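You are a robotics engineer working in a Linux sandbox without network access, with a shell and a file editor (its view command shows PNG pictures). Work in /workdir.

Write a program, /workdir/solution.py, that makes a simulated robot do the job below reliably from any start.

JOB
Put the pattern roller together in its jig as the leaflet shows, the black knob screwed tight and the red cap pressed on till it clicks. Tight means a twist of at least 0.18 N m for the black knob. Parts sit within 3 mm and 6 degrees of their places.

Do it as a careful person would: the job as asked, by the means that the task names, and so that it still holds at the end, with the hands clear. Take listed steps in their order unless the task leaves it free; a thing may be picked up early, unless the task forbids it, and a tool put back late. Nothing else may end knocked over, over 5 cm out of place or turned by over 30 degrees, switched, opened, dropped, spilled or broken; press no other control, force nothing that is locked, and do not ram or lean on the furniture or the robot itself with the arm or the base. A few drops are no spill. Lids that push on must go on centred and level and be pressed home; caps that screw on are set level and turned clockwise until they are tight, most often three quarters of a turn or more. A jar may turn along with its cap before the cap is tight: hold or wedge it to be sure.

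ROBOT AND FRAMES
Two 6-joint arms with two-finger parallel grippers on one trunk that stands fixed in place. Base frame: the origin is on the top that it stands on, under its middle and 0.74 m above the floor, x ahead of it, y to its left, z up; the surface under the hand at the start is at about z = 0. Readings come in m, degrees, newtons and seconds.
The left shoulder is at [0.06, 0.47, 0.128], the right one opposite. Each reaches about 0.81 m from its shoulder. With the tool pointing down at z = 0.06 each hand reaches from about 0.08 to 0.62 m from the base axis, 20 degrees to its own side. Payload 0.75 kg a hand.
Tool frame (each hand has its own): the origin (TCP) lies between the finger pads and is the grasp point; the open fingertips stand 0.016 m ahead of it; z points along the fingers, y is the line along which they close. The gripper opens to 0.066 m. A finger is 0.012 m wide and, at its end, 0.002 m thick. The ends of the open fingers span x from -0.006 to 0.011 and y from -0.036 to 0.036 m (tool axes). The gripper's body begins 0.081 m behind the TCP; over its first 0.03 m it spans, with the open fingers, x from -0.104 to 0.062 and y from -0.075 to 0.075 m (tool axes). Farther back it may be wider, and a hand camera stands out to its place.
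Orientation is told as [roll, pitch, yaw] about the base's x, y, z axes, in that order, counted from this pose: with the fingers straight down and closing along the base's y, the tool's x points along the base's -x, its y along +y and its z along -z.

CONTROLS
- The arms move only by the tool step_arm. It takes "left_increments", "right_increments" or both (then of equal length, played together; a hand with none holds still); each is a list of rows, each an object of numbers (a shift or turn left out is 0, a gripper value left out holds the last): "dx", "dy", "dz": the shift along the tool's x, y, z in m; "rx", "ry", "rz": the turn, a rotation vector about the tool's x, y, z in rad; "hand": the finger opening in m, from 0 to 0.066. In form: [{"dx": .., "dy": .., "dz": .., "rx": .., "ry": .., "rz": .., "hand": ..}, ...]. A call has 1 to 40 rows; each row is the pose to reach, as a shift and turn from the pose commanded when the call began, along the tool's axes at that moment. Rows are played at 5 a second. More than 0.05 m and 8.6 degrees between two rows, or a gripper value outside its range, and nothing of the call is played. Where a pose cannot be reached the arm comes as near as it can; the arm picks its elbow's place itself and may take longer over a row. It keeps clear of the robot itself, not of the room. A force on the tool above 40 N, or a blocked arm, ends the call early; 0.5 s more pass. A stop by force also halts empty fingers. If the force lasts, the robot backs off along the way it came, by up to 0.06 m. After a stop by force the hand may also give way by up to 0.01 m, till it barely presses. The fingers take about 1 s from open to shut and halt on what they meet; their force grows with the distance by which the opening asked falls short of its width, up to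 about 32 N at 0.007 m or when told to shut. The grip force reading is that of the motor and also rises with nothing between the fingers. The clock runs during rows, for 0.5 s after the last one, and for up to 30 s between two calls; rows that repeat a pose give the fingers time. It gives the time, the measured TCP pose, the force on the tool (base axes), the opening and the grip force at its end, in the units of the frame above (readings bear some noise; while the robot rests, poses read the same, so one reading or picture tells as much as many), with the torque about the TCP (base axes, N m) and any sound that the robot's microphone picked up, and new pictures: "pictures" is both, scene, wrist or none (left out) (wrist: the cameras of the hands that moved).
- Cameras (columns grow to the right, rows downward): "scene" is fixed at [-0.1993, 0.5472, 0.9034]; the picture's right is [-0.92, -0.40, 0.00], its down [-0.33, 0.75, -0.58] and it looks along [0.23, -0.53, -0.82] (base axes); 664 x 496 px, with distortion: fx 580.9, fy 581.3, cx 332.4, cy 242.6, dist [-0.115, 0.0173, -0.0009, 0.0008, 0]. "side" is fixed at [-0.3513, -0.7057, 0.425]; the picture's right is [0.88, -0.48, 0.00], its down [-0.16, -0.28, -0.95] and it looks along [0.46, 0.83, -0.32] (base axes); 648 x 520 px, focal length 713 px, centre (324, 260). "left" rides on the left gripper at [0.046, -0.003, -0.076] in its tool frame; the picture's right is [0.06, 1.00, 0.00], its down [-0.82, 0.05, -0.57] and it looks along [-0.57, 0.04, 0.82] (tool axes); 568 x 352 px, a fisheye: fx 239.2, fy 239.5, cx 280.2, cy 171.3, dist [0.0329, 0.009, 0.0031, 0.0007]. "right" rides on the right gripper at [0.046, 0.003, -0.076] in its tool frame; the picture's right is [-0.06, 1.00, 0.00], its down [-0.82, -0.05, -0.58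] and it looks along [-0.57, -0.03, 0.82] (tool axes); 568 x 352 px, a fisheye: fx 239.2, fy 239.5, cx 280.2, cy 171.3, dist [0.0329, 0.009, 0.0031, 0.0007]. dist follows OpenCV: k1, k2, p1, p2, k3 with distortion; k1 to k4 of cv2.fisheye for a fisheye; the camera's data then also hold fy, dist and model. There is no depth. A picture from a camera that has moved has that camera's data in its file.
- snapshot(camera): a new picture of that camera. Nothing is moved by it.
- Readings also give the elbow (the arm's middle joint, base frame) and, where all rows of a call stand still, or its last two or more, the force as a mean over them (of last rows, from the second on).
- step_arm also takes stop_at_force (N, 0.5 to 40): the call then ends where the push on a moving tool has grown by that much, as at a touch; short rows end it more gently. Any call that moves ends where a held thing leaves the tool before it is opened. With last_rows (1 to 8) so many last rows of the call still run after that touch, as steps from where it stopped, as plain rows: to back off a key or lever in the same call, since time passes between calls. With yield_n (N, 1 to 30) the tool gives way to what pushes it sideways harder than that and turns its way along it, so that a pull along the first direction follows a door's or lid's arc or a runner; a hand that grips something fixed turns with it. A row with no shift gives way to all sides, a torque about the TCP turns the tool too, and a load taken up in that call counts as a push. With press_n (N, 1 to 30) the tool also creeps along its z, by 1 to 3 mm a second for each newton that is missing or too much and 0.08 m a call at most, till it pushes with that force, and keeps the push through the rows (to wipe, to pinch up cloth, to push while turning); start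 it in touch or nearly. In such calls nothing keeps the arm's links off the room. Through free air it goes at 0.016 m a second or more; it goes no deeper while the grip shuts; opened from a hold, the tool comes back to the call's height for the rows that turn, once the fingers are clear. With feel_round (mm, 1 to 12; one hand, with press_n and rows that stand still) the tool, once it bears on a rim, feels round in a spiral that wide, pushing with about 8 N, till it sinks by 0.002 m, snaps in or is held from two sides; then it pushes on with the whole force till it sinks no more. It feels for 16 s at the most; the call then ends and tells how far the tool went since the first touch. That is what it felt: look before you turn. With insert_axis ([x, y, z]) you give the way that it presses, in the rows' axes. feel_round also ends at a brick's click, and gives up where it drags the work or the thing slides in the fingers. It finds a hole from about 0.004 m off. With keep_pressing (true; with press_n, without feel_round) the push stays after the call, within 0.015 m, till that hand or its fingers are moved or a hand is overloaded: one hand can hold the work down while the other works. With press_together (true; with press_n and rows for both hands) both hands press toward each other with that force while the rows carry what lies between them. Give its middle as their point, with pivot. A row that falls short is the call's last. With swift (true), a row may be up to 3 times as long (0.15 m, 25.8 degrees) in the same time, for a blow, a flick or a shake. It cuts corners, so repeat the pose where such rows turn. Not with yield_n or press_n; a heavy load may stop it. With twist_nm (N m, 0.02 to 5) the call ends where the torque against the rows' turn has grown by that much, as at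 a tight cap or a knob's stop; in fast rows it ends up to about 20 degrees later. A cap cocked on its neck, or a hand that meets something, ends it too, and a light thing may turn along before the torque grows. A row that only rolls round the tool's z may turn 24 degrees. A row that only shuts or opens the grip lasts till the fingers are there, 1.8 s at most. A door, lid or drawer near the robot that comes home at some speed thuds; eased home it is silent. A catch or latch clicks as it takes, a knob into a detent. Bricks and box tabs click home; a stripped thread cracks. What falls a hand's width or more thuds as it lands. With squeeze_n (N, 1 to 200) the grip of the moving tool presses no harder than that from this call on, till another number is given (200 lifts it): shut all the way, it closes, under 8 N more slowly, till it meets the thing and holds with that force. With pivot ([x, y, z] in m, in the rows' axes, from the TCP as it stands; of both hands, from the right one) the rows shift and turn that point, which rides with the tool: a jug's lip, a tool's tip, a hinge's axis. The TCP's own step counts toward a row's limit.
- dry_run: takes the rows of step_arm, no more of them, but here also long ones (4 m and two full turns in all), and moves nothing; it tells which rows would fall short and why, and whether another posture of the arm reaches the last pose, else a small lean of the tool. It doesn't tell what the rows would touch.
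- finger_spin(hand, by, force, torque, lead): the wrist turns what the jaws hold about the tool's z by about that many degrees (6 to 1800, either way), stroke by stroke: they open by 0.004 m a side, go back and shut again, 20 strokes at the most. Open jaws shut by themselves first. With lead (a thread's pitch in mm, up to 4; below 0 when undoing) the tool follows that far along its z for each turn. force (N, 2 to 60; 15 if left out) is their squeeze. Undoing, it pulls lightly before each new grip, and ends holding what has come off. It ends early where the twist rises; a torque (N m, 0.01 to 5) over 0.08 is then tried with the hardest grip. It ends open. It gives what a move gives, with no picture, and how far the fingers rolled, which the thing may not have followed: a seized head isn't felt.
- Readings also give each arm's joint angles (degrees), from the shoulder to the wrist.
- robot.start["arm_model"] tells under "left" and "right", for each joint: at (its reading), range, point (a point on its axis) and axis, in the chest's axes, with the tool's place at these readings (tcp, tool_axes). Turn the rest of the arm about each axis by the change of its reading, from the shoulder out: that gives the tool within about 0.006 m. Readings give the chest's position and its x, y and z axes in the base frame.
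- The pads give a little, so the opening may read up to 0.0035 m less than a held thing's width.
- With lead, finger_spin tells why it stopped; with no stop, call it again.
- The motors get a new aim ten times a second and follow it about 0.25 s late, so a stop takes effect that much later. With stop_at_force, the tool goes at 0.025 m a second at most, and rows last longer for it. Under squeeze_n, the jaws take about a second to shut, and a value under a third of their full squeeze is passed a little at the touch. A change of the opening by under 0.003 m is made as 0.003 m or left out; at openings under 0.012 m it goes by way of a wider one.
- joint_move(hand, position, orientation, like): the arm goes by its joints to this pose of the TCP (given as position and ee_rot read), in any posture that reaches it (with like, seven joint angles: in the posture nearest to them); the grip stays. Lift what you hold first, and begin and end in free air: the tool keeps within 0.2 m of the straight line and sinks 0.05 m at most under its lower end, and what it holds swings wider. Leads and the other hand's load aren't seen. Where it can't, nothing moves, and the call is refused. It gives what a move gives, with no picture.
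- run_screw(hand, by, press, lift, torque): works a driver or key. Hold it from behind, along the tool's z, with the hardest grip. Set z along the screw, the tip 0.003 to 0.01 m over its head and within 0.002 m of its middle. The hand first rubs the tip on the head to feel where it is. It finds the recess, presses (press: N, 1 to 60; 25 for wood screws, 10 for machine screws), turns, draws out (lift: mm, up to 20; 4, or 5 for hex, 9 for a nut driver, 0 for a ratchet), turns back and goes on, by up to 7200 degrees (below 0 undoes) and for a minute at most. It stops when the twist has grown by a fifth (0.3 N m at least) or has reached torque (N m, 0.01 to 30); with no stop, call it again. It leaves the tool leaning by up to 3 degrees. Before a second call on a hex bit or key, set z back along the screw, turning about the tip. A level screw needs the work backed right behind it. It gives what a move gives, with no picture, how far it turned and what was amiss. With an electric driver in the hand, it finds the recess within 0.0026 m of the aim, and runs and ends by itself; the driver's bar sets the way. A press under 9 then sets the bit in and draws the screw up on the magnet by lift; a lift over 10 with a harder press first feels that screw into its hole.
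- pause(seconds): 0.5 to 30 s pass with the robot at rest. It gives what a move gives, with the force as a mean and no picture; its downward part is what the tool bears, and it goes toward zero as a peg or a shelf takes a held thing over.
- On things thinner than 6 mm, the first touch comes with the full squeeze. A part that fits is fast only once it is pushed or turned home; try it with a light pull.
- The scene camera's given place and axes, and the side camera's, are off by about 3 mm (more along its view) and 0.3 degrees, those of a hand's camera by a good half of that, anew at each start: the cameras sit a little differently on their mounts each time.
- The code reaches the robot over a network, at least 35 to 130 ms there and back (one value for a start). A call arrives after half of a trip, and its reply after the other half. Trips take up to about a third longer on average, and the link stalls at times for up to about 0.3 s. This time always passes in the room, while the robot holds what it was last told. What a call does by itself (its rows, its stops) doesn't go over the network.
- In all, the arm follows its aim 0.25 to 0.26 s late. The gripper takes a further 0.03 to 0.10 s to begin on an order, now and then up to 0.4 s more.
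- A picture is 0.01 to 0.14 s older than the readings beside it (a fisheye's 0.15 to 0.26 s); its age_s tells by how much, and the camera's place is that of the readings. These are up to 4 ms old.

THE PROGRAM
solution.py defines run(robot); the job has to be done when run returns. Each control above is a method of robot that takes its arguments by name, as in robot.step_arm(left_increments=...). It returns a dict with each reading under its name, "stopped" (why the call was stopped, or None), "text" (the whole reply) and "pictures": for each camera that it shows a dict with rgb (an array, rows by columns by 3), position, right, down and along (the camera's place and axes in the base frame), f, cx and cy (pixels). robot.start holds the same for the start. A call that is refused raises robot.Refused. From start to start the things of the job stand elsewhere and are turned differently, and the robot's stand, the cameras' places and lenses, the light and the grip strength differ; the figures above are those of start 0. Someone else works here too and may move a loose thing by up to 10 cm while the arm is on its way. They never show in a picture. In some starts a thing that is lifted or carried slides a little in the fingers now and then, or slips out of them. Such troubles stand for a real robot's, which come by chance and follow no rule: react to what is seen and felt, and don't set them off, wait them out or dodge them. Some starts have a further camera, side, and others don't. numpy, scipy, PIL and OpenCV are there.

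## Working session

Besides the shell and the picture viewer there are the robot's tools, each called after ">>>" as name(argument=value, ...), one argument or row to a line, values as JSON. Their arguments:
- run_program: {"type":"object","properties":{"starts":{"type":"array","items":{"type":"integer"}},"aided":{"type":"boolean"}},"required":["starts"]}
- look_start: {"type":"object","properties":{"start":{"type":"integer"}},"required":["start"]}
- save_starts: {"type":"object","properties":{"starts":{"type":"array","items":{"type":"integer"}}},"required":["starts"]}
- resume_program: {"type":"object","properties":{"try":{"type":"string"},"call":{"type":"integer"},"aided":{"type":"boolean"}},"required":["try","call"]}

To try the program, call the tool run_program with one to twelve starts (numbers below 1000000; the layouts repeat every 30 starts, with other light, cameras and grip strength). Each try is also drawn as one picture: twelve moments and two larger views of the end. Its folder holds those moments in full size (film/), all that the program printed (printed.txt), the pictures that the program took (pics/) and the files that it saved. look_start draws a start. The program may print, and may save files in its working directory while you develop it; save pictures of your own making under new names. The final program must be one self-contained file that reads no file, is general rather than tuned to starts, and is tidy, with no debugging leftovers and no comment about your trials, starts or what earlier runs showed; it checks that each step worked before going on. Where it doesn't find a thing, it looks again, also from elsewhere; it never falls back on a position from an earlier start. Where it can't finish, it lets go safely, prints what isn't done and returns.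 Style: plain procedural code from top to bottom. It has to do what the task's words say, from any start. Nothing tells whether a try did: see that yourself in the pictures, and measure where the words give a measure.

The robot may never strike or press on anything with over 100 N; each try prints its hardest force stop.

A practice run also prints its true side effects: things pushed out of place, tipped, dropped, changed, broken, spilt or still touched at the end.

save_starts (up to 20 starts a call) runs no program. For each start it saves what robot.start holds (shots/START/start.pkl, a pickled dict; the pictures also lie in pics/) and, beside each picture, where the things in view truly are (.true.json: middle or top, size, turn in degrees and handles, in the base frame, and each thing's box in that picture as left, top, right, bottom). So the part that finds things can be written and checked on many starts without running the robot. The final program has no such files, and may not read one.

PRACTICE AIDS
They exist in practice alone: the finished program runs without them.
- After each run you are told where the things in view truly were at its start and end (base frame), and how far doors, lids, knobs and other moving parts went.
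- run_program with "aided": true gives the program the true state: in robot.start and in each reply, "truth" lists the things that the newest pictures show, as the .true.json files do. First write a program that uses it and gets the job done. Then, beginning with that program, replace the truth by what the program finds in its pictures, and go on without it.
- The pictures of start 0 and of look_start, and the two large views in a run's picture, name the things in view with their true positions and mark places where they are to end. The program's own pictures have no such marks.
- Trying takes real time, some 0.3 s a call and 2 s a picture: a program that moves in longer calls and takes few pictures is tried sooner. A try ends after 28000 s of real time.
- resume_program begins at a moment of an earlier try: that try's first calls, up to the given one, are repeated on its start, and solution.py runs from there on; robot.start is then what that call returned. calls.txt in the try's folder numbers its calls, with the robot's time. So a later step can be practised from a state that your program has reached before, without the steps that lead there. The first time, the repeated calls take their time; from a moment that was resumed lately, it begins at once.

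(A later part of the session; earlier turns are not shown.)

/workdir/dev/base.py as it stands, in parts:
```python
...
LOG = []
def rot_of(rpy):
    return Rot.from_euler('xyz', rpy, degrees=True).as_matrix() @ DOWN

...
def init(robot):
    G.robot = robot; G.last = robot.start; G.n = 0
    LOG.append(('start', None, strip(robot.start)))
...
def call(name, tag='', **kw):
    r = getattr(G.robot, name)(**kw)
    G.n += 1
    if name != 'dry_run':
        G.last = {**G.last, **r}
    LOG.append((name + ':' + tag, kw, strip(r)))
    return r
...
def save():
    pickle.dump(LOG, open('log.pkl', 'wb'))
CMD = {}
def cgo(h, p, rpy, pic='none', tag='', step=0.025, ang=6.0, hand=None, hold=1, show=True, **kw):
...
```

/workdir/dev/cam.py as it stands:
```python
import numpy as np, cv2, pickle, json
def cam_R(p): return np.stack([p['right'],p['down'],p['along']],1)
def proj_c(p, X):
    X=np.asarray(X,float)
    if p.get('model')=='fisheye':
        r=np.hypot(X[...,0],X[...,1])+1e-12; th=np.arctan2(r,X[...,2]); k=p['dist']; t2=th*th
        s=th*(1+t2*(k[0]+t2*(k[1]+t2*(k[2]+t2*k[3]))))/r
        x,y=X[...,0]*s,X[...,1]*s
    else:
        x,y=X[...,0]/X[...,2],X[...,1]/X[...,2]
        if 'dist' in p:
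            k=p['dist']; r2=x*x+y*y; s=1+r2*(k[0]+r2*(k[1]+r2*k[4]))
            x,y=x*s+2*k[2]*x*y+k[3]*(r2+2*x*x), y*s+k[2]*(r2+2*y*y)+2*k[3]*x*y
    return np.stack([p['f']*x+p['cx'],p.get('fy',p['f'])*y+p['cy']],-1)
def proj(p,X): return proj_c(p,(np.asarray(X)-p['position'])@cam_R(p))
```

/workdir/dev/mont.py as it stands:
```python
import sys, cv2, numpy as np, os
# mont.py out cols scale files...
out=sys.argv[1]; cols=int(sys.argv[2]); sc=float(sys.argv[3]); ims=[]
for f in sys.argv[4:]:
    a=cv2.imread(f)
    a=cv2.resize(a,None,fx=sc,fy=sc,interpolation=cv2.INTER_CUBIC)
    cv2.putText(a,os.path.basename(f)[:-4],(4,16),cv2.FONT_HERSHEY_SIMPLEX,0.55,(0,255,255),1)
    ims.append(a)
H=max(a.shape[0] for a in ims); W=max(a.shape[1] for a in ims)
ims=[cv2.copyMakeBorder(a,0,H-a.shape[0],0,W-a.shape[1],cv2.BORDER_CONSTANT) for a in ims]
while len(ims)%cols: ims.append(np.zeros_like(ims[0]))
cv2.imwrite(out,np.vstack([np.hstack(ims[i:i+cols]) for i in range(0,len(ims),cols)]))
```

```bash
cd /workdir; cut -c1-200 runs/005_start0/printed.txt | grep -v small | head -56 | sed 's/gap 0.066 None//' ; grep "small left" runs/005_start0/printed.txt | sed 's/gap 0.066 None//; s/small left cmd//' | cut -c1-100
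```

```text
1  right cmd [ 0.15 -0.21  0.22] err [ 2.  -1.7  0.4] [ 0.2 -0.4 -0.7] F [1.5, 4.1, 2.3]  t 3.8
2  left cmd [0.15 0.27 0.22] err [ 2.1  1.1 -0.2] [ 0.3 -0.7  0.6] F [2.2, -2.8, 3.2]  t 7.7
0.066 0.066 0.066 0.1
0.056 0.0559 0.0559 0.0
0.046 0.046 0.046 0.0
0.036 0.0361 0.0361 0.0
0.026 0.026 0.026 0.1
0.016 0.0161 0.0161 0.0
0.0 0.0 0.0 24.7
11  left cmd [0.1  0.27 0.08] err [4.5 0.2 1. ] [-0.1 -0.9  0.2] F [1.2, 0.5, 1.5]  t 22.6
{'stopped': None, 'text': 'every row is in reach', 'every row is in reach': '', 'truth': [{'name': 'blue wave ring', 'centre': [0.139, 0.207, 0.015], 'size': [0.052, 0.052, 0.014], 'yaw': -95.0, 'tilt
[0.067, 0.365, 0.021] -120 [(0, 'B006'), (10, 'B041'), (20, 'B038'), (30, 'B038'), (40, 'B039'), (50, 'B04 ')]
[0.067, 0.365, 0.021] -90 [(0, 'B033'), (10, 'B027'), (20, 'B022'), (30, 'B023'), (40, 'B024'), (50, 'B026')]
[0.067, 0.365, 0.021] -60 [(0, 'B032'), (10, 'B027'), (20, 'B022'), (30, 'B021'), (40, 'B021'), (50, 'B021')]
[0.1, 0.365, 0.021] -120 [(0, 'B006'), (10, 'B003'), (20, 'B036'), (30, 'B032'), (40, 'B029'), (50, 'B029')]
[0.1, 0.365, 0.021] -90 [(0, 'B032'), (10, 'B026'), (20, 'B019'), (30, 'B018'), (40, 'B018'), (50, 'B019')]
[0.1, 0.365, 0.021] -60 [(0, 'B024'), (10, 'B018'), (20, 'B012'), (30, 'B011'), (40, 'B009'), (50, 'B009')]
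[0.15, 0.358, 0.021] -120 [(0, 'B031'), (10, 'B026'), (20, 'B021'), (30, 'B015'), (40, 'B012'), (50, 'B011')]
[0.15, 0.358, 0.021] -90 [(0, 'B015'), (10, 'B005'), (20, 'ok'), (30, 'ok'), (40, 'ok'), (50, 'ok')]
[0.15, 0.358, 0.021] -60 [(0, 'ok'), (10, 'ok'), (20, 'ok'), (30, 'ok'), (40, 'ok'), (50, 'ok')]
[0.05, 0.305, 0.028] -120 [(0, 'ok'), (10, 'ok'), (20, 'ok'), (30, 'ok'), (40, 'ok'), (50, 'ok')]
[0.05, 0.305, 0.028] -90 [(0, 'ok'), (10, 'ok'), (20, 'ok'), (30, 'ok'), (40, 'ok'), (50, 'ok')]
[0.05, 0.305, 0.028] -60 [(0, 'ok'), (10, 'ok'), (20, 'ok'), (30, 'ok'), (40, 'ok'), (50, 'ok')]
85  left cmd [0.125 0.2   0.2  ] err [-0.5  1.3 -7. ] [ 1.5 -0.9 -0.1] F [-0.6, 0.3, -2.9]  t 27.8
right 0.15 [(0, 'R042'), (-5, 'R03 '), (-10, 'R016'), (-15, 'ok'), (-20, 'ok'), (-30, 'ok')]
right 0.17 [(0, 'R042'), (-5, 'R031'), (-10, 'R018'), (-15, 'R004'), (-20, 'ok'), (-30, 'ok')]
right 0.19 [(0, 'R018'), (-5, 'R021'), (-10, 'R021'), (-15, 'R007'), (-20, 'ok'), (-30, 'ok')]
right -0.03 [(0, 'ok'), (-5, 'ok'), (-10, 'ok'), (-15, 'ok'), (-20, 'ok'), (-30, 'ok')]
right 0.03 [(0, 'ok'), (-5, 'ok'), (-10, 'ok'), (-15, 'ok'), (-20, 'ok'), (-30, 'ok')]
116 jig left cmd [0.125 0.087 0.15 ] err [ 3.7  3.  -3.3] [ 1. -1. -0.] F [0.2, 6.2, -0.4]  t 31.1
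117 jig left cmd [0.155 0.087 0.15 ] err [ 0.2  3.3 -3.1] [ 0.9 -0.9 -0. ] F [-0.6, 4.3, -1.5]  t 32.5
118 jig left cmd [0.125 0.087 0.15 ] err [ 3.8 -0.6 -6.3] [ 1.1 -0.9 -0.1] F [2.1, -4.6, 0.9]  t 33.8
119 jig left cmd [0.105 0.087 0.15 ] err [ 3.2 -1.1 -8.2] [ 1.4 -1.  -0.1] F [0.4, -7.1, 0.1]  t 35.0
120 jig left cmd [0.125 0.087 0.15 ] err [ 0.4  1.3 -8.2] [ 1.4 -0.9 -0.1] F [0.1, -0.2, -1.0]  t 36.2
121 jig left cmd [0.125 0.117 0.15 ] err [-0.3 -2.1 -6.8] [ 1.3 -0.9 -0.2] F [0.0, -6.5, 1.2]  t 37.5
122 jig left cmd [0.125 0.087 0.15 ] err [ 3.6  3.6 -3.7] [ 0.8 -1.  -0. ] F [0.3, 5.0, -2.5]  t 38.9
123 jig left cmd [0.125 0.057 0.15 ] err [ 3.9  3.6 -4.2] [ 0.9 -1.  -0. ] F [-0.3, 5.4, -1.6]  t 40.2
124 jig left cmd [0.125 0.087 0.15 ] err [-0.2 -0.4 -7.5] [ 1.4 -0.9 -0.1] F [0.6, -6.8, 0.5]  t 41.6
125 jig left cmd [0.125 0.087 0.19 ] err [ -0.2   1.2 -11.2] [ 2.  -0.8 -0. ] F [0.1, -0.5, -2.3]  t 43.0
126 jig left cmd [0.125 0.087 0.15 ] err [0.3 0.1 0.5] [ 0.3 -1.1 -0.2] F [-0.9, 0.5, 2.1]  t 44.3
127 jig left cmd [0.125 0.087 0.15 ] err [ 3.8  2.4 -3.1] [ 0.6 -0.8  0.2] F [-0.6, 7.2, -1.7]  t 46.3
128 jig left cmd [0.125 0.087 0.15 ] err [ 0.7 -0.7 -7.7] [ 1.7 -0.8 -0.1] F [0.4, -7.0, 0.2]  t 48.2
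129 jig left cmd [0.125 0.087 0.15 ] err [ 0.4 -0.2 -6.8] [ 1.2 -0.7 -0.3] F [0.4, -5.3, 0.3]  t 50.0
130 jig left cmd [0.125 0.087 0.15 ] err [ 3.   3.1 -4.1] [ 0.8 -0.8  0.3] F [-0.4, 5.5, -1.1]  t 51.9
131 jig left cmd [0.125 0.087 0.15 ] err [ 2.9  2.  -4. ] [ 0.7 -0.9 -0. ] F [0.8, -1.8, 0.3]  t 53.9
132 jig left cmd [0.125 0.087 0.15 ] err [ 2.6  1.7 -4. ] [ 0.7 -0.8  0.2] F [-0.5, 0.1, -0.2]  t 55.8
133 jig left cmd [0.125 0.087 0.15 ] err [ 2.7  2.  -3.9] [ 0.8 -0.8  0.5] F [-1.3, 2.8, -0.6]  t 57.8
134 jig left cmd [0.125 0.087 0.15 ] err [ 2.5  1.9 -3.8] [ 0.8 -0.8 -0.3] F [-0.1, 2.1, -1.0]  t 59.8
135 jig left cmd [0.125 0.087 0.15 ] err [ 3.4 -0.7 -4.9] [ 0.9 -0.8  0.3] F [0.4, -3.6, 0.9]  t 61.1
136 jig left cmd [0.125 0.087 0.15 ] err [-1.   2.1 -4.6] [ 1.  -0.9 -0.2] F [-1.7, 3.8, -1.6]  t 62.5
137 jig left cmd [0.125 0.087 0.15 ] err [ 0.2  2.5 -3.8] [ 0.9 -0.9 -0. ] F [-2.2, 5.3, -1.2]  t 63.9
138 jig left cmd [0.125 0.087 0.15 ] err [ 3.3 -0.2 -7.1] [ 1.1 -0.5  0.1] F [2.3, -6.1, 0.1]  t 65.2
193  left cmd [0.15 0.25 0.2 ] err [ 0.7 -1.7 -1.5] [ 0.5 -0.8  0.1] F [1.1, -4.4, 0.7]  t 119.0
194 jig right cmd [0.125 0.    0.15 ] err [ 0.7 -2.4  0.8] [-0.1 -0.4  0.1] F [-0.6, -6.8, -2.4]  t 121.7
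195 jig right cmd [0.155 0.    0.15 ] err [-2.2 -2.3  0.9] [-0.  -0.4  0. ] F [-2.4, -7.0, -1.7]  t 123.1
196 jig right cmd [0.125 0.    0.15 ] err [ 1.6  0.5 -1.8] [-0.3 -0.4  0.2] F [1.3, 5.5, 1.8]  t 124.4
139  [0.126 0.087 0.15 ] err [ 3.3  0.5 -7.1] [ 1.3 -0.7  0.1] F [1.1, -1.7, -0.6]  t 66.2
140  [0.127 0.087 0.15 ] err [ 2.3  0.6 -7. ] [ 1.3 -0.7  0.1] F [0.2, -3.9, -0.3]  t 67.2
141  [0.128 0.087 0.15 ] err [ 1.3  0.6 -7. ] [ 1.3 -0.7  0.1] F [0.1, -2.6, -0.1]  t 68.1
142  [0.129 0.087 0.15 ] err [ 0.3  0.6 -6.9] [ 1.2 -0.7  0.1] F [-0.2, -0.5, -0.2]  t 69.1
143  [0.13  0.087 0.15 ] err [-0.6  0.6 -6.9] [ 1.2 -0.7 -0. ] F [-0.9, -1.3, -0.2]  t 70.0
144  [0.131 0.087 0.15 ] err [-0.4  0.8 -6.9] [ 1.2 -0.7 -0. ] F [-1.0, 0.5, -1.1]  t 71.0
145  [0.13  0.087 0.15 ] err [ 0.7  0.8 -6.8] [ 1.2 -0.7 -0. ] F [-0.2, -0.6, -1.2]  t 71.9
146  [0.129 0.087 0.15 ] err [ 1.7  0.7 -6.7] [ 1.2 -0.7 -0. ] F [0.1, 0.5, -0.9]  t 72.9
147  [0.128 0.087 0.15 ] err [ 2.7  0.7 -6.6] [ 1.2 -0.7 -0. ] F [0.3, -1.1, -0.9]  t 73.8
148  [0.127 0.087 0.15 ] err [ 3.7  0.7 -6.5] [ 1.2 -0.7  0.1] F [0.6, -0.7, -0.8]  t 74.8
149  [0.126 0.087 0.15 ] err [ 4.4  0.6 -6.5] [ 1.2 -0.7  0.2] F [-0.2, -0.8, -0.9]  t 75.8
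150  [0.125 0.087 0.15 ] err [ 4.8  0.4 -6.3] [ 1.1 -0.7  0.2] F [2.3, -3.3, -0.1]  t 76.7
151  [0.124 0.087 0.15 ] err [ 4.   0.2 -6.3] [ 1.1 -0.7  0.2] F [1.4, -3.0, 1.2]  t 77.7
152  [0.123 0.087 0.15 ] err [ 4.2  0.1 -6.5] [ 1.1 -0.7  0.2] F [1.9, -1.9, -1.0]  t 78.6
153  [0.122 0.087 0.15 ] err [ 4.4  0.  -6.1] [ 1.1 -0.8  0.2] F [1.7, -3.5, 0.2]  t 79.6
154  [0.123 0.087 0.15 ] err [ 3.3  0.1 -6.1] [ 1.1 -0.8  0.2] F [1.3, -4.1, 0.8]  t 80.5
155  [0.124 0.087 0.15 ] err [ 2.3  0.1 -6.1] [ 1.1 -0.8  0.2] F [0.9, -4.8, 1.5]  t 81.5
156  [0.125 0.087 0.15 ] err [ 1.3  0.2 -6.1] [ 1.1 -0.8  0.2] F [0.7, -1.3, -0.7]  t 82.4
157  [0.125 0.088 0.15 ] err [ 1.3 -0.8 -6. ] [ 1.1 -0.8  0.2] F [1.6, -3.9, -0.9]  t 83.4
158  [0.125 0.089 0.15 ] err [ 1.1 -1.1 -6.8] [ 1.3 -0.7  0.1] F [1.0, -7.3, -0.5]  t 84.3
159  [0.125 0.09  0.15 ] err [ 0.9 -0.9 -7.7] [ 1.4 -0.7  0.1] F [0.5, -5.9, 0.7]  t 85.3
160  [0.125 0.091 0.15 ] err [ 0.6 -0.7 -7.1] [ 1.3 -0.7  0.1] F [0.5, -6.5, 0.0]  t 86.2
161  [0.125 0.092 0.15 ] err [ 0.7 -1.6 -7.1] [ 1.3 -0.7  0.1] F [0.2, -7.1, 0.4]  t 87.2
162  [0.125 0.093 0.15 ] err [ 0.4 -1.  -7.5] [ 1.3 -0.7 -0. ] F [1.0, -7.1, 0.9]  t 88.2
163  [0.125 0.092 0.15 ] err [ 0.4  0.  -7.5] [ 1.3 -0.7 -0. ] F [0.0, -4.9, 0.4]  t 89.1
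164  [0.125 0.091 0.15 ] err [ 0.5  1.  -7.4] [ 1.3 -0.7 -0. ] F [-0.5, -2.2, -0.3]  t 90.1
165  [0.125 0.09  0.15 ] err [ 0.5  2.4 -7.3] [ 1.4 -0.7 -0. ] F [-0.5, 1.1, -2.4]  t 91.0
166  [0.125 0.089 0.15 ] err [ 0.5  3.3 -7.1] [ 1.4 -0.7 -0. ] F [-1.2, 2.5, -2.6]  t 92.0
167  [0.125 0.088 0.15 ] err [ 1.   3.  -5.4] [ 1.  -0.8 -0. ] F [-1.4, 4.7, -1.0]  t 92.9
168  [0.125 0.087 0.15 ] err [ 1.6  3.  -4. ] [ 0.9 -0.8 -0. ] F [-0.3, 5.0, -1.3]  t 93.9
169  [0.125 0.086 0.15 ] err [ 1.3  3.3 -3.8] [ 0.8 -0.8 -0. ] F [-0.6, 6.1, -1.1]  t 94.8
170  [0.125 0.085 0.15 ] err [ 1.5  3.  -3.5] [ 0.8 -0.8 -0. ] F [-0.6, 4.8, -2.0]  t 95.8
171  [0.125 0.084 0.15 ] err [ 1.5  3.1 -3.3] [ 0.8 -0.8 -0. ] F [-0.7, 5.8, -1.4]  t 96.8
172  [0.125 0.085 0.15 ] err [ 1.5  1.9 -3.2] [ 0.8 -0.8 -0. ] F [-1.5, 5.2, -1.3]  t 97.7
173  [0.125 0.086 0.15 ] err [ 1.6  0.7 -3.2] [ 0.8 -0.8 -0. ] F [-0.2, 1.4, 1.0]  t 98.7
174  [0.125 0.087 0.15 ] err [ 1.6 -0.3 -3.6] [ 0.7 -0.8 -0. ] F [0.6, -3.1, 0.7]  t 99.6
175  [0.125 0.087 0.151] err [ 1.5  0.1 -4.6] [ 0.8 -0.8 -0. ] F [0.6, -1.3, -0.5]  t 100.6
176  [0.125 0.087 0.152] err [ 1.5  0.1 -5.6] [ 0.8 -0.8 -0. ] F [0.1, -0.9, -1.2]  t 101.5
177  [0.125 0.087 0.153] err [ 1.4  1.4 -6.7] [ 1.2 -0.8 -0. ] F [0.2, -0.2, -1.1]  t 102.5
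178  [0.125 0.087 0.154] err [ 1.6  2.  -7.8] [ 1.4 -0.7 -0. ] F [-1.1, 0.7, -1.3]  t 103.4
179  [0.125 0.087 0.155] err [ 1.6  2.5 -8.6] [ 1.5 -0.7 -0. ] F [0.6, 0.0, -1.3]  t 104.4
180  [0.125 0.087 0.156] err [ 1.6  2.5 -9.4] [ 1.5 -0.7 -0. ] F [-0.1, -0.1, -2.4]  t 105.3
181  [0.125 0.087 0.155] err [ 1.6  2.4 -8.3] [ 1.5 -0.7 -0. ] F [0.2, 0.1, -2.2]  t 106.3
182  [0.125 0.087 0.154] err [ 1.7  2.2 -6.9] [ 1.4 -0.7 -0. ] F [-0.7, -1.2, -0.8]  t 107.2
183  [0.125 0.087 0.153] err [ 1.5  1.5 -6. ] [ 1.2 -0.8 -0. ] F [0.1, -0.2, -1.1]  t 108.2
184  [0.125 0.087 0.152] err [ 1.6  1.  -5. ] [ 1.1 -0.8 -0. ] F [-0.4, -0.4, 0.2]  t 109.2
185  [0.125 0.087 0.151] err [ 1.8  0.2 -3.9] [ 0.9 -0.8 -0. ] F [0.1, -3.3, 1.0]  t 110.1
186  [0.125 0.087 0.15 ] err [ 1.8 -0.3 -3. ] [ 0.7 -0.9 -0. ] F [0.7, -1.0, 0.9]  t 111.1
187  [0.125 0.087 0.149] err [ 1.8 -0.4 -3.1] [ 0.7 -0.9 -0. ] F [0.2, -2.6, 1.9]  t 112.0
188  [0.125 0.087 0.148] err [ 1.9 -0.5 -2.5] [ 0.6 -0.9 -0. ] F [1.5, -1.4, 1.1]  t 113.0
189  [0.125 0.087 0.147] err [ 1.7 -0.3 -1.5] [ 0.6 -0.9 -0. ] F [0.3, -2.2, 2.1]  t 113.9
190  [0.125 0.087 0.148] err [ 1.7 -0.2 -2.6] [ 0.6 -0.9 -0. ] F [0.1, -2.2, 1.6]  t 114.9
191  [0.125 0.087 0.149] err [ 1.7  0.1 -3.7] [ 0.7 -0.9 -0. ] F [-0.2, -0.7, 0.5]  t 115.8
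192  [0.125 0.087 0.15 ] err [ 1.7  0.6 -4.9] [ 0.8 -0.8 -0. ] F [0.5, -0.8, 0.2]  t 116.8
```

```bash
cd /workdir; cat > dev/e3.py <<'E'
import re
def limit(h, x, rpy, gap, tipz=0.0095):
    p0, R0 = CMD[h]; R = rot_of(rpy); w = Rot.from_matrix(R0.T @ R).as_rotvec()
    ys = np.r_[0.28, np.arange(0.33, 0.395, 0.002)]
    low = max(-(R @ np.array([a, b, 0.016]))[2] - 0.016 * -R[2, 2] for a in (-0.006, 0.006) for b in (-gap / 2, gap / 2))
    rows = []
    for y in ys:
        tip = np.array([x, y, tipz + low])
        d = R0.T @ (tip - R[:, 2] * 0.016 - p0)
        rows.append({**dict(zip(('dx', 'dy', 'dz', 'rx', 'ry', 'rz'), map(float, np.r_[d, w]))), 'hand': gap})
    t = call('dry_run', **{h + '_increments': rows})['text']
    LOG.pop()
    m = re.search(r'\(row (\d+): (.*?);', t)
    return '%.3f%s' % (ys[int(m.group(1)) - 1], 'B' if 'body' in m.group(2) else 'J') if m else 'free '
def run(robot):
    init(robot)
    try:
        cgo('left', [0.15, 0.27, 0.22], [0, 0, -90])
        cgo('left', [0.10, 0.27, 0.08], [0, 25, -90], 'both')
        print('rowgap', limit('left', 0.07, [0, 30, -90], 0.066), limit('left', 0.07, [0, 30, -90], 0.03))
        for gap in (0.034, 0.0):
            cgo('left', [0.10, 0.27, 0.08], [0, 25, -90], hand=gap, hold=4)
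            for x in (0.07, 0.10):
                for yaw in ((-135, -110, -90, -70, -45, 0, 45, 70) if gap else (-90,)):
                    print(gap, x, yaw, [(t, limit('left', x, [0, t, yaw], gap)) for t in ((0, 10, 20, 30, 45, 60, 75) if yaw < 0 else (0, -15, -30, -45, -60))])
            print('roll', [(t, limit('left', 0.07, [t, 0, 0], gap)) for t in (0, 15, 30, 45)])
            for z in (0.012, 0.016, 0.02, 0.03, 0.05):
                print('z', z, [(t, limit('left', 0.07, [0, t, -90], gap, z)) for t in (10, 20, 30, 45, 60)])
    finally:
        save()
E
cat dev/base.py dev/e3.py > solution.py
```

```text
(no output)
```

>>> run_program(
  starts=[0],
)

```text
start 0: the program ran to its end; ended at 18 s after 178 calls; force stops 0; side effects: none; picture: runs/006_start0/film.png
truly, at the start (base frame, m): blue wave ring middle [0.139, 0.207, 0.015], turned -95.0 degrees; orange diamond ring middle [0.051, 0.3, 0.015], turned -83.0 degrees; teal bubble ring middle [0.146, 0.292, 0.015], turned -71.0 degrees; red zigzag ring middle [0.044, 0.215, 0.015], turned -59.0 degrees; brass collar middle [0.079, 0.359, 0.012], turned 85.0 degrees; brass collar middle [0.129, 0.355, 0.012], turned 85.0 degrees; square core middle [0.145, -0.128, 0.036], turned -92.0 degrees; ink roller middle [0.143, -0.193, 0.044], turned -92.0 degrees; wooden grip middle [0.141, -0.258, 0.044], turned -92.0 degrees; side plate middle [0.019, -0.189, 0.019], turned -92.0 degrees; black knob middle [0.082, -0.231, 0.017], turned 88.0 degrees; red axle cap middle [0.084, -0.151, 0.016], turned 88.0 degrees; pattern roller leaflet middle [0.406, 0.001, 0.133], turned -92.0 degrees; roller frame middle [0.125, 0.03, 0.072], turned -90.0 degrees; roller jig middle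 [0.125, 0.03, 0.015], turned -90.0 degrees; teal t-shirt middle [0.509, 0.553, 0.03], its own corners (two of the hem, then the upper outer ends) [[0.543, 0.542, 0.002], [0.534, 0.484, 0.002], [0.553, 0.521, 0.023], [0.474, 0.553, 0.002]], the middle of its top edge [0.476, 0.49, 0.003], 21% lying open
truly, at the end (base frame, m): blue wave ring middle [0.139, 0.207, 0.015], turned -95.0 degrees; orange diamond ring middle [0.051, 0.3, 0.015], turned -83.0 degrees; teal bubble ring middle [0.146, 0.292, 0.015], turned -71.0 degrees; red zigzag ring middle [0.044, 0.215, 0.015], turned -59.0 degrees; brass collar middle [0.079, 0.359, 0.012], turned 85.0 degrees; brass collar middle [0.129, 0.355, 0.012], turned 85.0 degrees; square core middle [0.145, -0.128, 0.036], turned -92.0 degrees; ink roller middle [0.143, -0.193, 0.044], turned -92.0 degrees; wooden grip middle [0.141, -0.258, 0.044], turned -92.0 degrees; side plate middle [0.019, -0.189, 0.019], turned -92.0 degrees; black knob middle [0.082, -0.231, 0.017], turned 88.0 degrees; red axle cap middle [0.084, -0.151, 0.016], turned 88.0 degrees; ring board middle [0.094, 0.274, 0.004], turned -95.0 degrees; pattern roller leaflet middle [0.406, 0.001, 0.133], turned -92.0 degrees; roller frame middle [0.125, 0.03, 0.072], turned -90.0 degrees; roller jig middle [0.125, 0.03, 0.015], turned -90.0 degrees
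)]
0.034 0.07 45 [(0, '0.330B'), (-15, '0.330B'), (-30, '0.340B'), (-45, '0.350B'), (-60, '0.354B')]
0.034 0.07 70 [(0, '0.330B'), (-15, '0.342B'), (-30, '0.356B'), (-45, '0.362B'), (-60, '0.364B')]
0.034 0.1 -135 [(0, '0.330B'), (10, '0.334B'), (20, '0.338B'), (30, '0.344B'), (45, '0.352B'), (60, '0.358B'), (75, '0.362B')]
0.034 0.1 -110 [(0, '0.332B'), (10, '0.338B'), (20, '0.348B'), (30, '0.358B'), (45, '0.368B'), (60, '0.372B'), (75, '0.376B')]
0.034 0.1 -90 [(0, '0.338B'), (10, '0.350B'), (20, '0.362B'), (30, '0.372B'), (45, '0.378B'), (60, '0.382B'), (75, '0.388B')]
0.034 0.1 -70 [(0, '0.346B'), (10, '0.356B'), (20, '0.370B'), (30, '0.372B'), (45, '0.378B'), (60, '0.382B'), (75, '0.390B')]
0.034 0.1 -45 [(0, '0.330B'), (10, '0.340B'), (20, '0.350B'), (30, '0.362B'), (45, '0.366B'), (60, '0.370B'), (75, '0.376B')]
0.034 0.1 0 [(0, '0.330B'), (-15, '0.330B'), (-30, '0.330B'), (-45, '0.330B'), (-60, '0.330B')]
0.034 0.1 45 [(0, '0.330B'), (-15, '0.338B'), (-30, '0.344B'), (-45, '0.352B'), (-60, '0.358B')]
0.034 0.1 70 [(0, '0.330B'), (-15, '0.346B'), (-30, '0.360B'), (-45, '0.370B'), (-60, '0.374B')]
roll [(0, '0.330B'), (15, '0.338B'), (30, '0.352B'), (45, '0.354B')]
z 0.012 [(10, '0.348B'), (20, '0.358B'), (30, '0.362B'), (45, '0.366B'), (60, '0.368B')]
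z 0.016 [(10, '0.348B'), (20, '0.358B'), (30, '0.360B'), (45, '0.364B'), (60, '0.364B')]
z 0.02 [(10, '0.348B'), (20, '0.358B'), (30, '0.358B'), (45, '0.360B'), (60, '0.360B')]
z 0.03 [(10, '0.352B'), (20, '0.356B'), (30, '0.356B'), (45, '0.358B'), (60, '0.360B')]
z 0.05 [(10, '0.354B'), (20, '0.356B'), (30, '0.356B'), (45, '0.358B'), (60, '0.360B')]
135  left cmd [0.1  0.27 0.08] err [ 4.3  0.7 -0.4] [ 0.  -1.   0.2] F [0.4, -0.4, 1.2] gap 0.0 None t 15.9
0.0 0.07 -90 [(0, '0.336B'), (10, '0.348B'), (20, '0.358B'), (30, '0.366B'), (45, '0.372B'), (60, '0.376B'), (75, '0.382B')]
0.0 0.1 -90 [(0, '0.346B'), (10, '0.356B'), (20, '0.370B'), (30, '0.374B'), (45, '0.380B'), (60, '0.384B'), (75, '0.390B')]
roll [(0, '0.334B'), (15, '0.356B'), (30, '0.368B'), (45, '0.376B')]
z 0.012 [(10, '0.348B'), (20, '0.358B'), (30, '0.366B'), (45, '0.370B'), (60, '0.374B')]
z 0.016 [(10, '0.348B'), (20, '0.358B'), (30, '0.364B'), (45, '0.368B'), (60, '0.370B')]
z 0.02 [(10, '0.348B'), (20, '0.360B'), (30, '0.364B'), (45, '0.366B'), (60, '0.366B')]
z 0.03 [(10, '0.352B'), (20, '0.360B'), (30, '0.362B'), (45, '0.364B'), (60, '0.366B')]
z 0.05 [(10, '0.356B'), (20, '0.360B'), (30, '0.362B'), (45, '0.364B'), (60, '0.366B')]
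```

```bash
cd /workdir; head -12 runs/006_start0/printed.txt | cut -c1-200; python3 dev/mont.py dev/a.png 3 1.1 runs/006_start0/pics/002_{left,scene}.png runs/005_start0/pics/00{5,7,9}_left.png runs/005_start0/pics/006_right.png
```

```text
1  left cmd [0.15 0.27 0.22] err [ 2.5 -0.2 -0.9] [ 0.6 -0.7  0.5] F [1.8, -3.1, 1.5] gap 0.066 None t 4.0
2  left cmd [0.1  0.27 0.08] err [4.8 0.1 0.8] [-0.2 -1.   0.2] F [0.1, -0.9, 2.0] gap 0.066 None t 5.9
rowgap 0.362B 0.362B
5  left cmd [0.1  0.27 0.08] err [4.7 0.4 0.3] [-0.1 -1.   0.2] F [-0.1, 1.1, 1.3] gap 0.034 None t 8.0
0.034 0.07 -135 [(0, '0.330B'), (10, '0.330B'), (20, '0.330B'), (30, '0.338B'), (45, '0.348B'), (60, '0.352B'), (75, '0.356B')]
0.034 0.07 -110 [(0, '0.330B'), (10, '0.334B'), (20, '0.346B'), (30, '0.354B'), (45, '0.358B'), (60, '0.364B'), (75, '0.368B')]
0.034 0.07 -90 [(0, '0.336B'), (10, '0.348B'), (20, '0.358B'), (30, '0.362B'), (45, '0.368B'), (60, '0.372B'), (75, '0.378B')]
0.034 0.07 -70 [(0, '0.336B'), (10, '0.348B'), (20, '0.360B'), (30, '0.366B'), (45, '0.370B'), (60, '0.376B'), (75, '0.382B')]
0.034 0.07 -45 [(0, '0.330B'), (10, '0.334B'), (20, '0.344B'), (30, '0.352B'), (45, '0.362B'), (60, '0.364B'), (75, '0.368B')]
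0.034 0.07 0 [(0, '0.330B'), (-15, '0.330B'), (-30, '0.330B'), (-45, '0.330B'), (-60, '0.330B')]
0.034 0.07 45 [(0, '0.330B'), (-15, '0.330B'), (-30, '0.340B'), (-45, '0.350B'), (-60, '0.354B')]
0.034 0.07 70 [(0, '0.330B'), (-15, '0.342B'), (-30, '0.356B'), (-45, '0.362B'), (-60, '0.364B')]
```

View /workdir/dev/a.png

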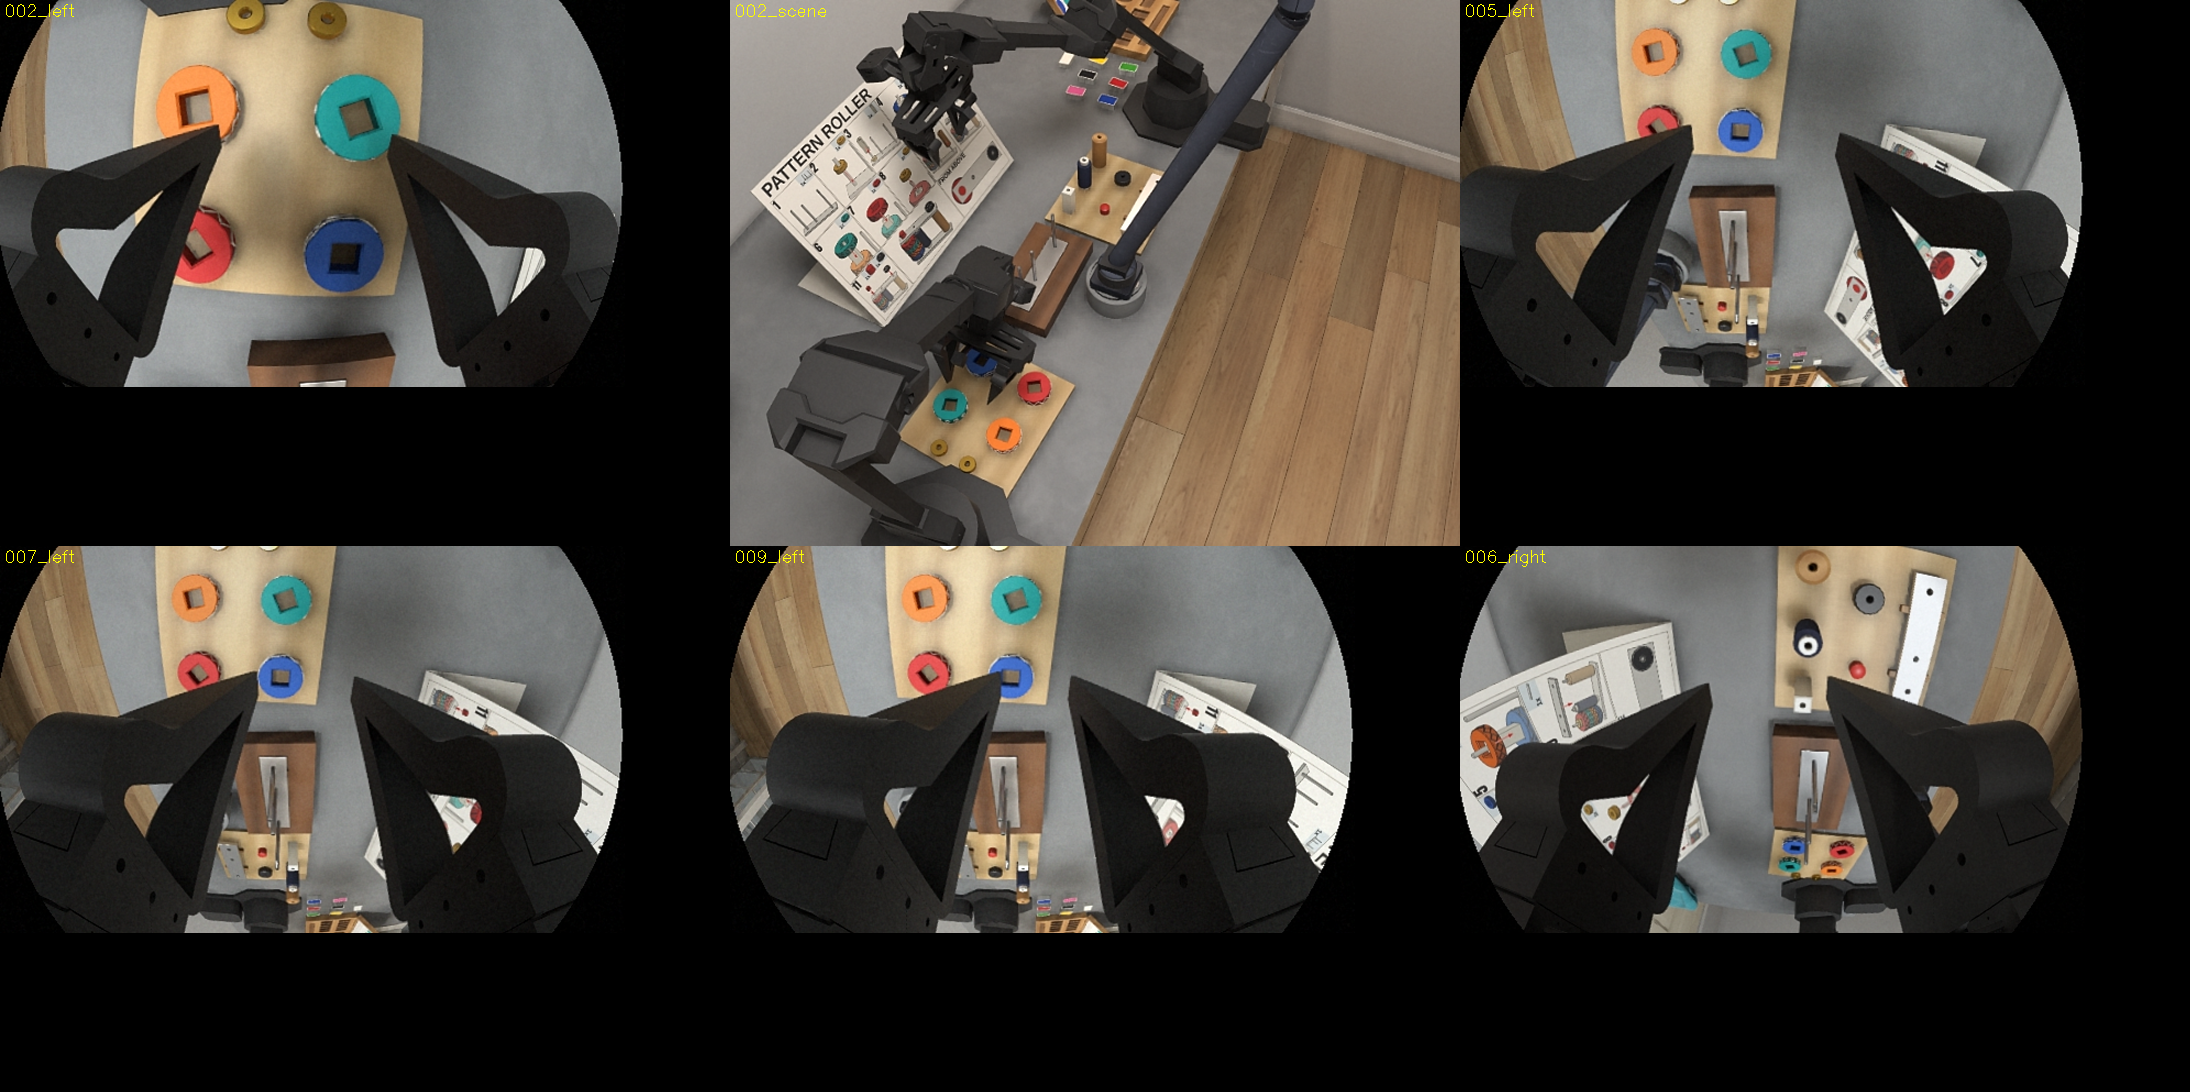

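```bash
cd /workdir; cat > dev/an1.py <<'E'
import sys; sys.path.insert(0,'dev')
from cam import *
from base import rot_of
from scipy.spatial.transform import Rotation as Rot
from scipy.optimize import least_squares
L=pickle.load(open('runs/005_start0/log.pkl','rb'))
# do the truth boxes follow the true or the read camera?
out=[]
for name,kw,r in L:
    if not name.endswith(':jig'): continue
    h=r['cmd'][0]; p=r['pictures'][h]
    out.append((h,r))
print(len(out), [t['name'] for t in out[0][1]['truth']], out[0][1]['truth'][-1])
ims=[]
for i in (0,11,15,23,36,40):
    h,r=out[i]; p=r['pictures'][h]; im=cv2.resize(p['rgb'][:,:,::-1],None,fx=1.3,fy=1.3)
    for hx,hy,z in ((.055,.095,.03),(.018,.075,.031)):
        c=np.array([[-1,-1],[1,-1],[1,1],[-1,1],[-1,-1]])*[hx,hy]+[.125,.03]
        P=np.concatenate([np.linspace(c[k],c[k+1],20) for k in range(4)]); P=np.c_[P,np.full(len(P),z)]
        cv2.polylines(im,[(proj(p,P)*1.3).astype(np.int32)],False,(0,255,0))
    for t in r['truth']:
        if 'frame' in t['name'] or 'jig' in t['name'] or 'blue' in t['name']:
            b=(np.array(t['box'])*1.3).astype(int); cv2.rectangle(im,tuple(b[:2].tolist()),tuple(b[2:].tolist()),(255,0,255))
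    ims.append(im[:,110:-110])
cv2.imwrite('dev/a.png',np.vstack([np.hstack(ims[:3]),np.hstack(ims[3:])]))
E
python3 dev/an1.py
```

```text
46 ['blue wave ring', 'orange diamond ring', 'teal bubble ring', 'red zigzag ring', 'brass collar', 'brass collar', 'square core', 'ink roller', 'wooden grip', 'side plate', 'black knob', 'red axle cap', 'roller frame', 'roller jig', 'roller parts board', 'ring board'] {'name': 'ring board', 'centre': [0.094, 0.274, 0.004], 'size': [0.2, 0.19, 0.008], 'yaw': -95.0, 'tilt': 0, 'foot_top_z': [0.0, 0.008]}Traceback (most recent call last):
  File "/workdir/dev/an1.py", line 23, in <module>
    b=(np.array(t['box'])*1.3).astype(int); cv2.rectangle(im,tuple(b[:2].tolist()),tuple(b[2:].tolist()),(255,0,255))
                ~^^^^^^^
KeyError: 'box'
```

View /workdir/dev/a.png

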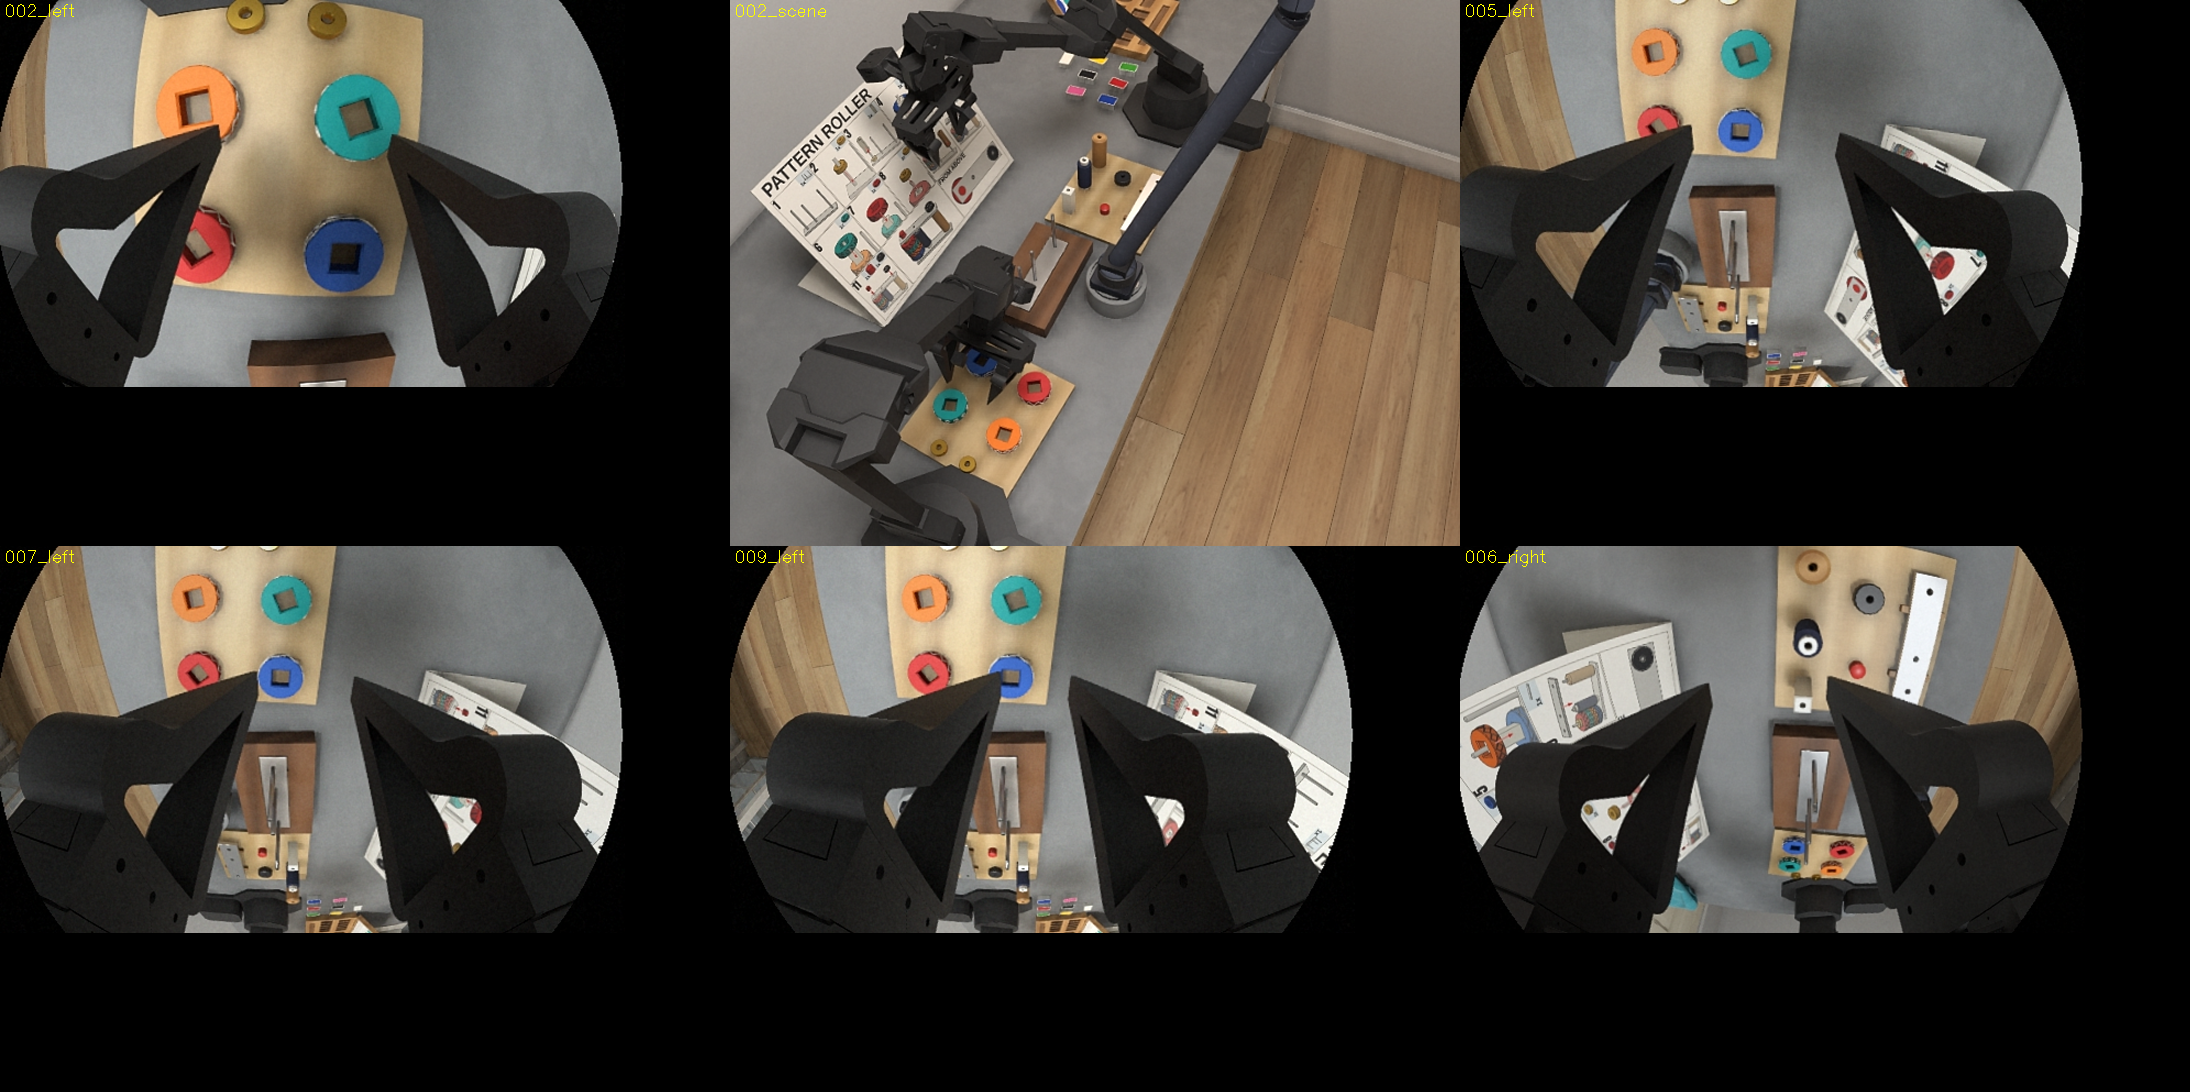

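```bash
cd /workdir; sed -i '/for t in r\[.truth.\]:/,+2d' dev/an1.py; python3 dev/an1.py >/dev/null && echo ok
```

```text
ok
```

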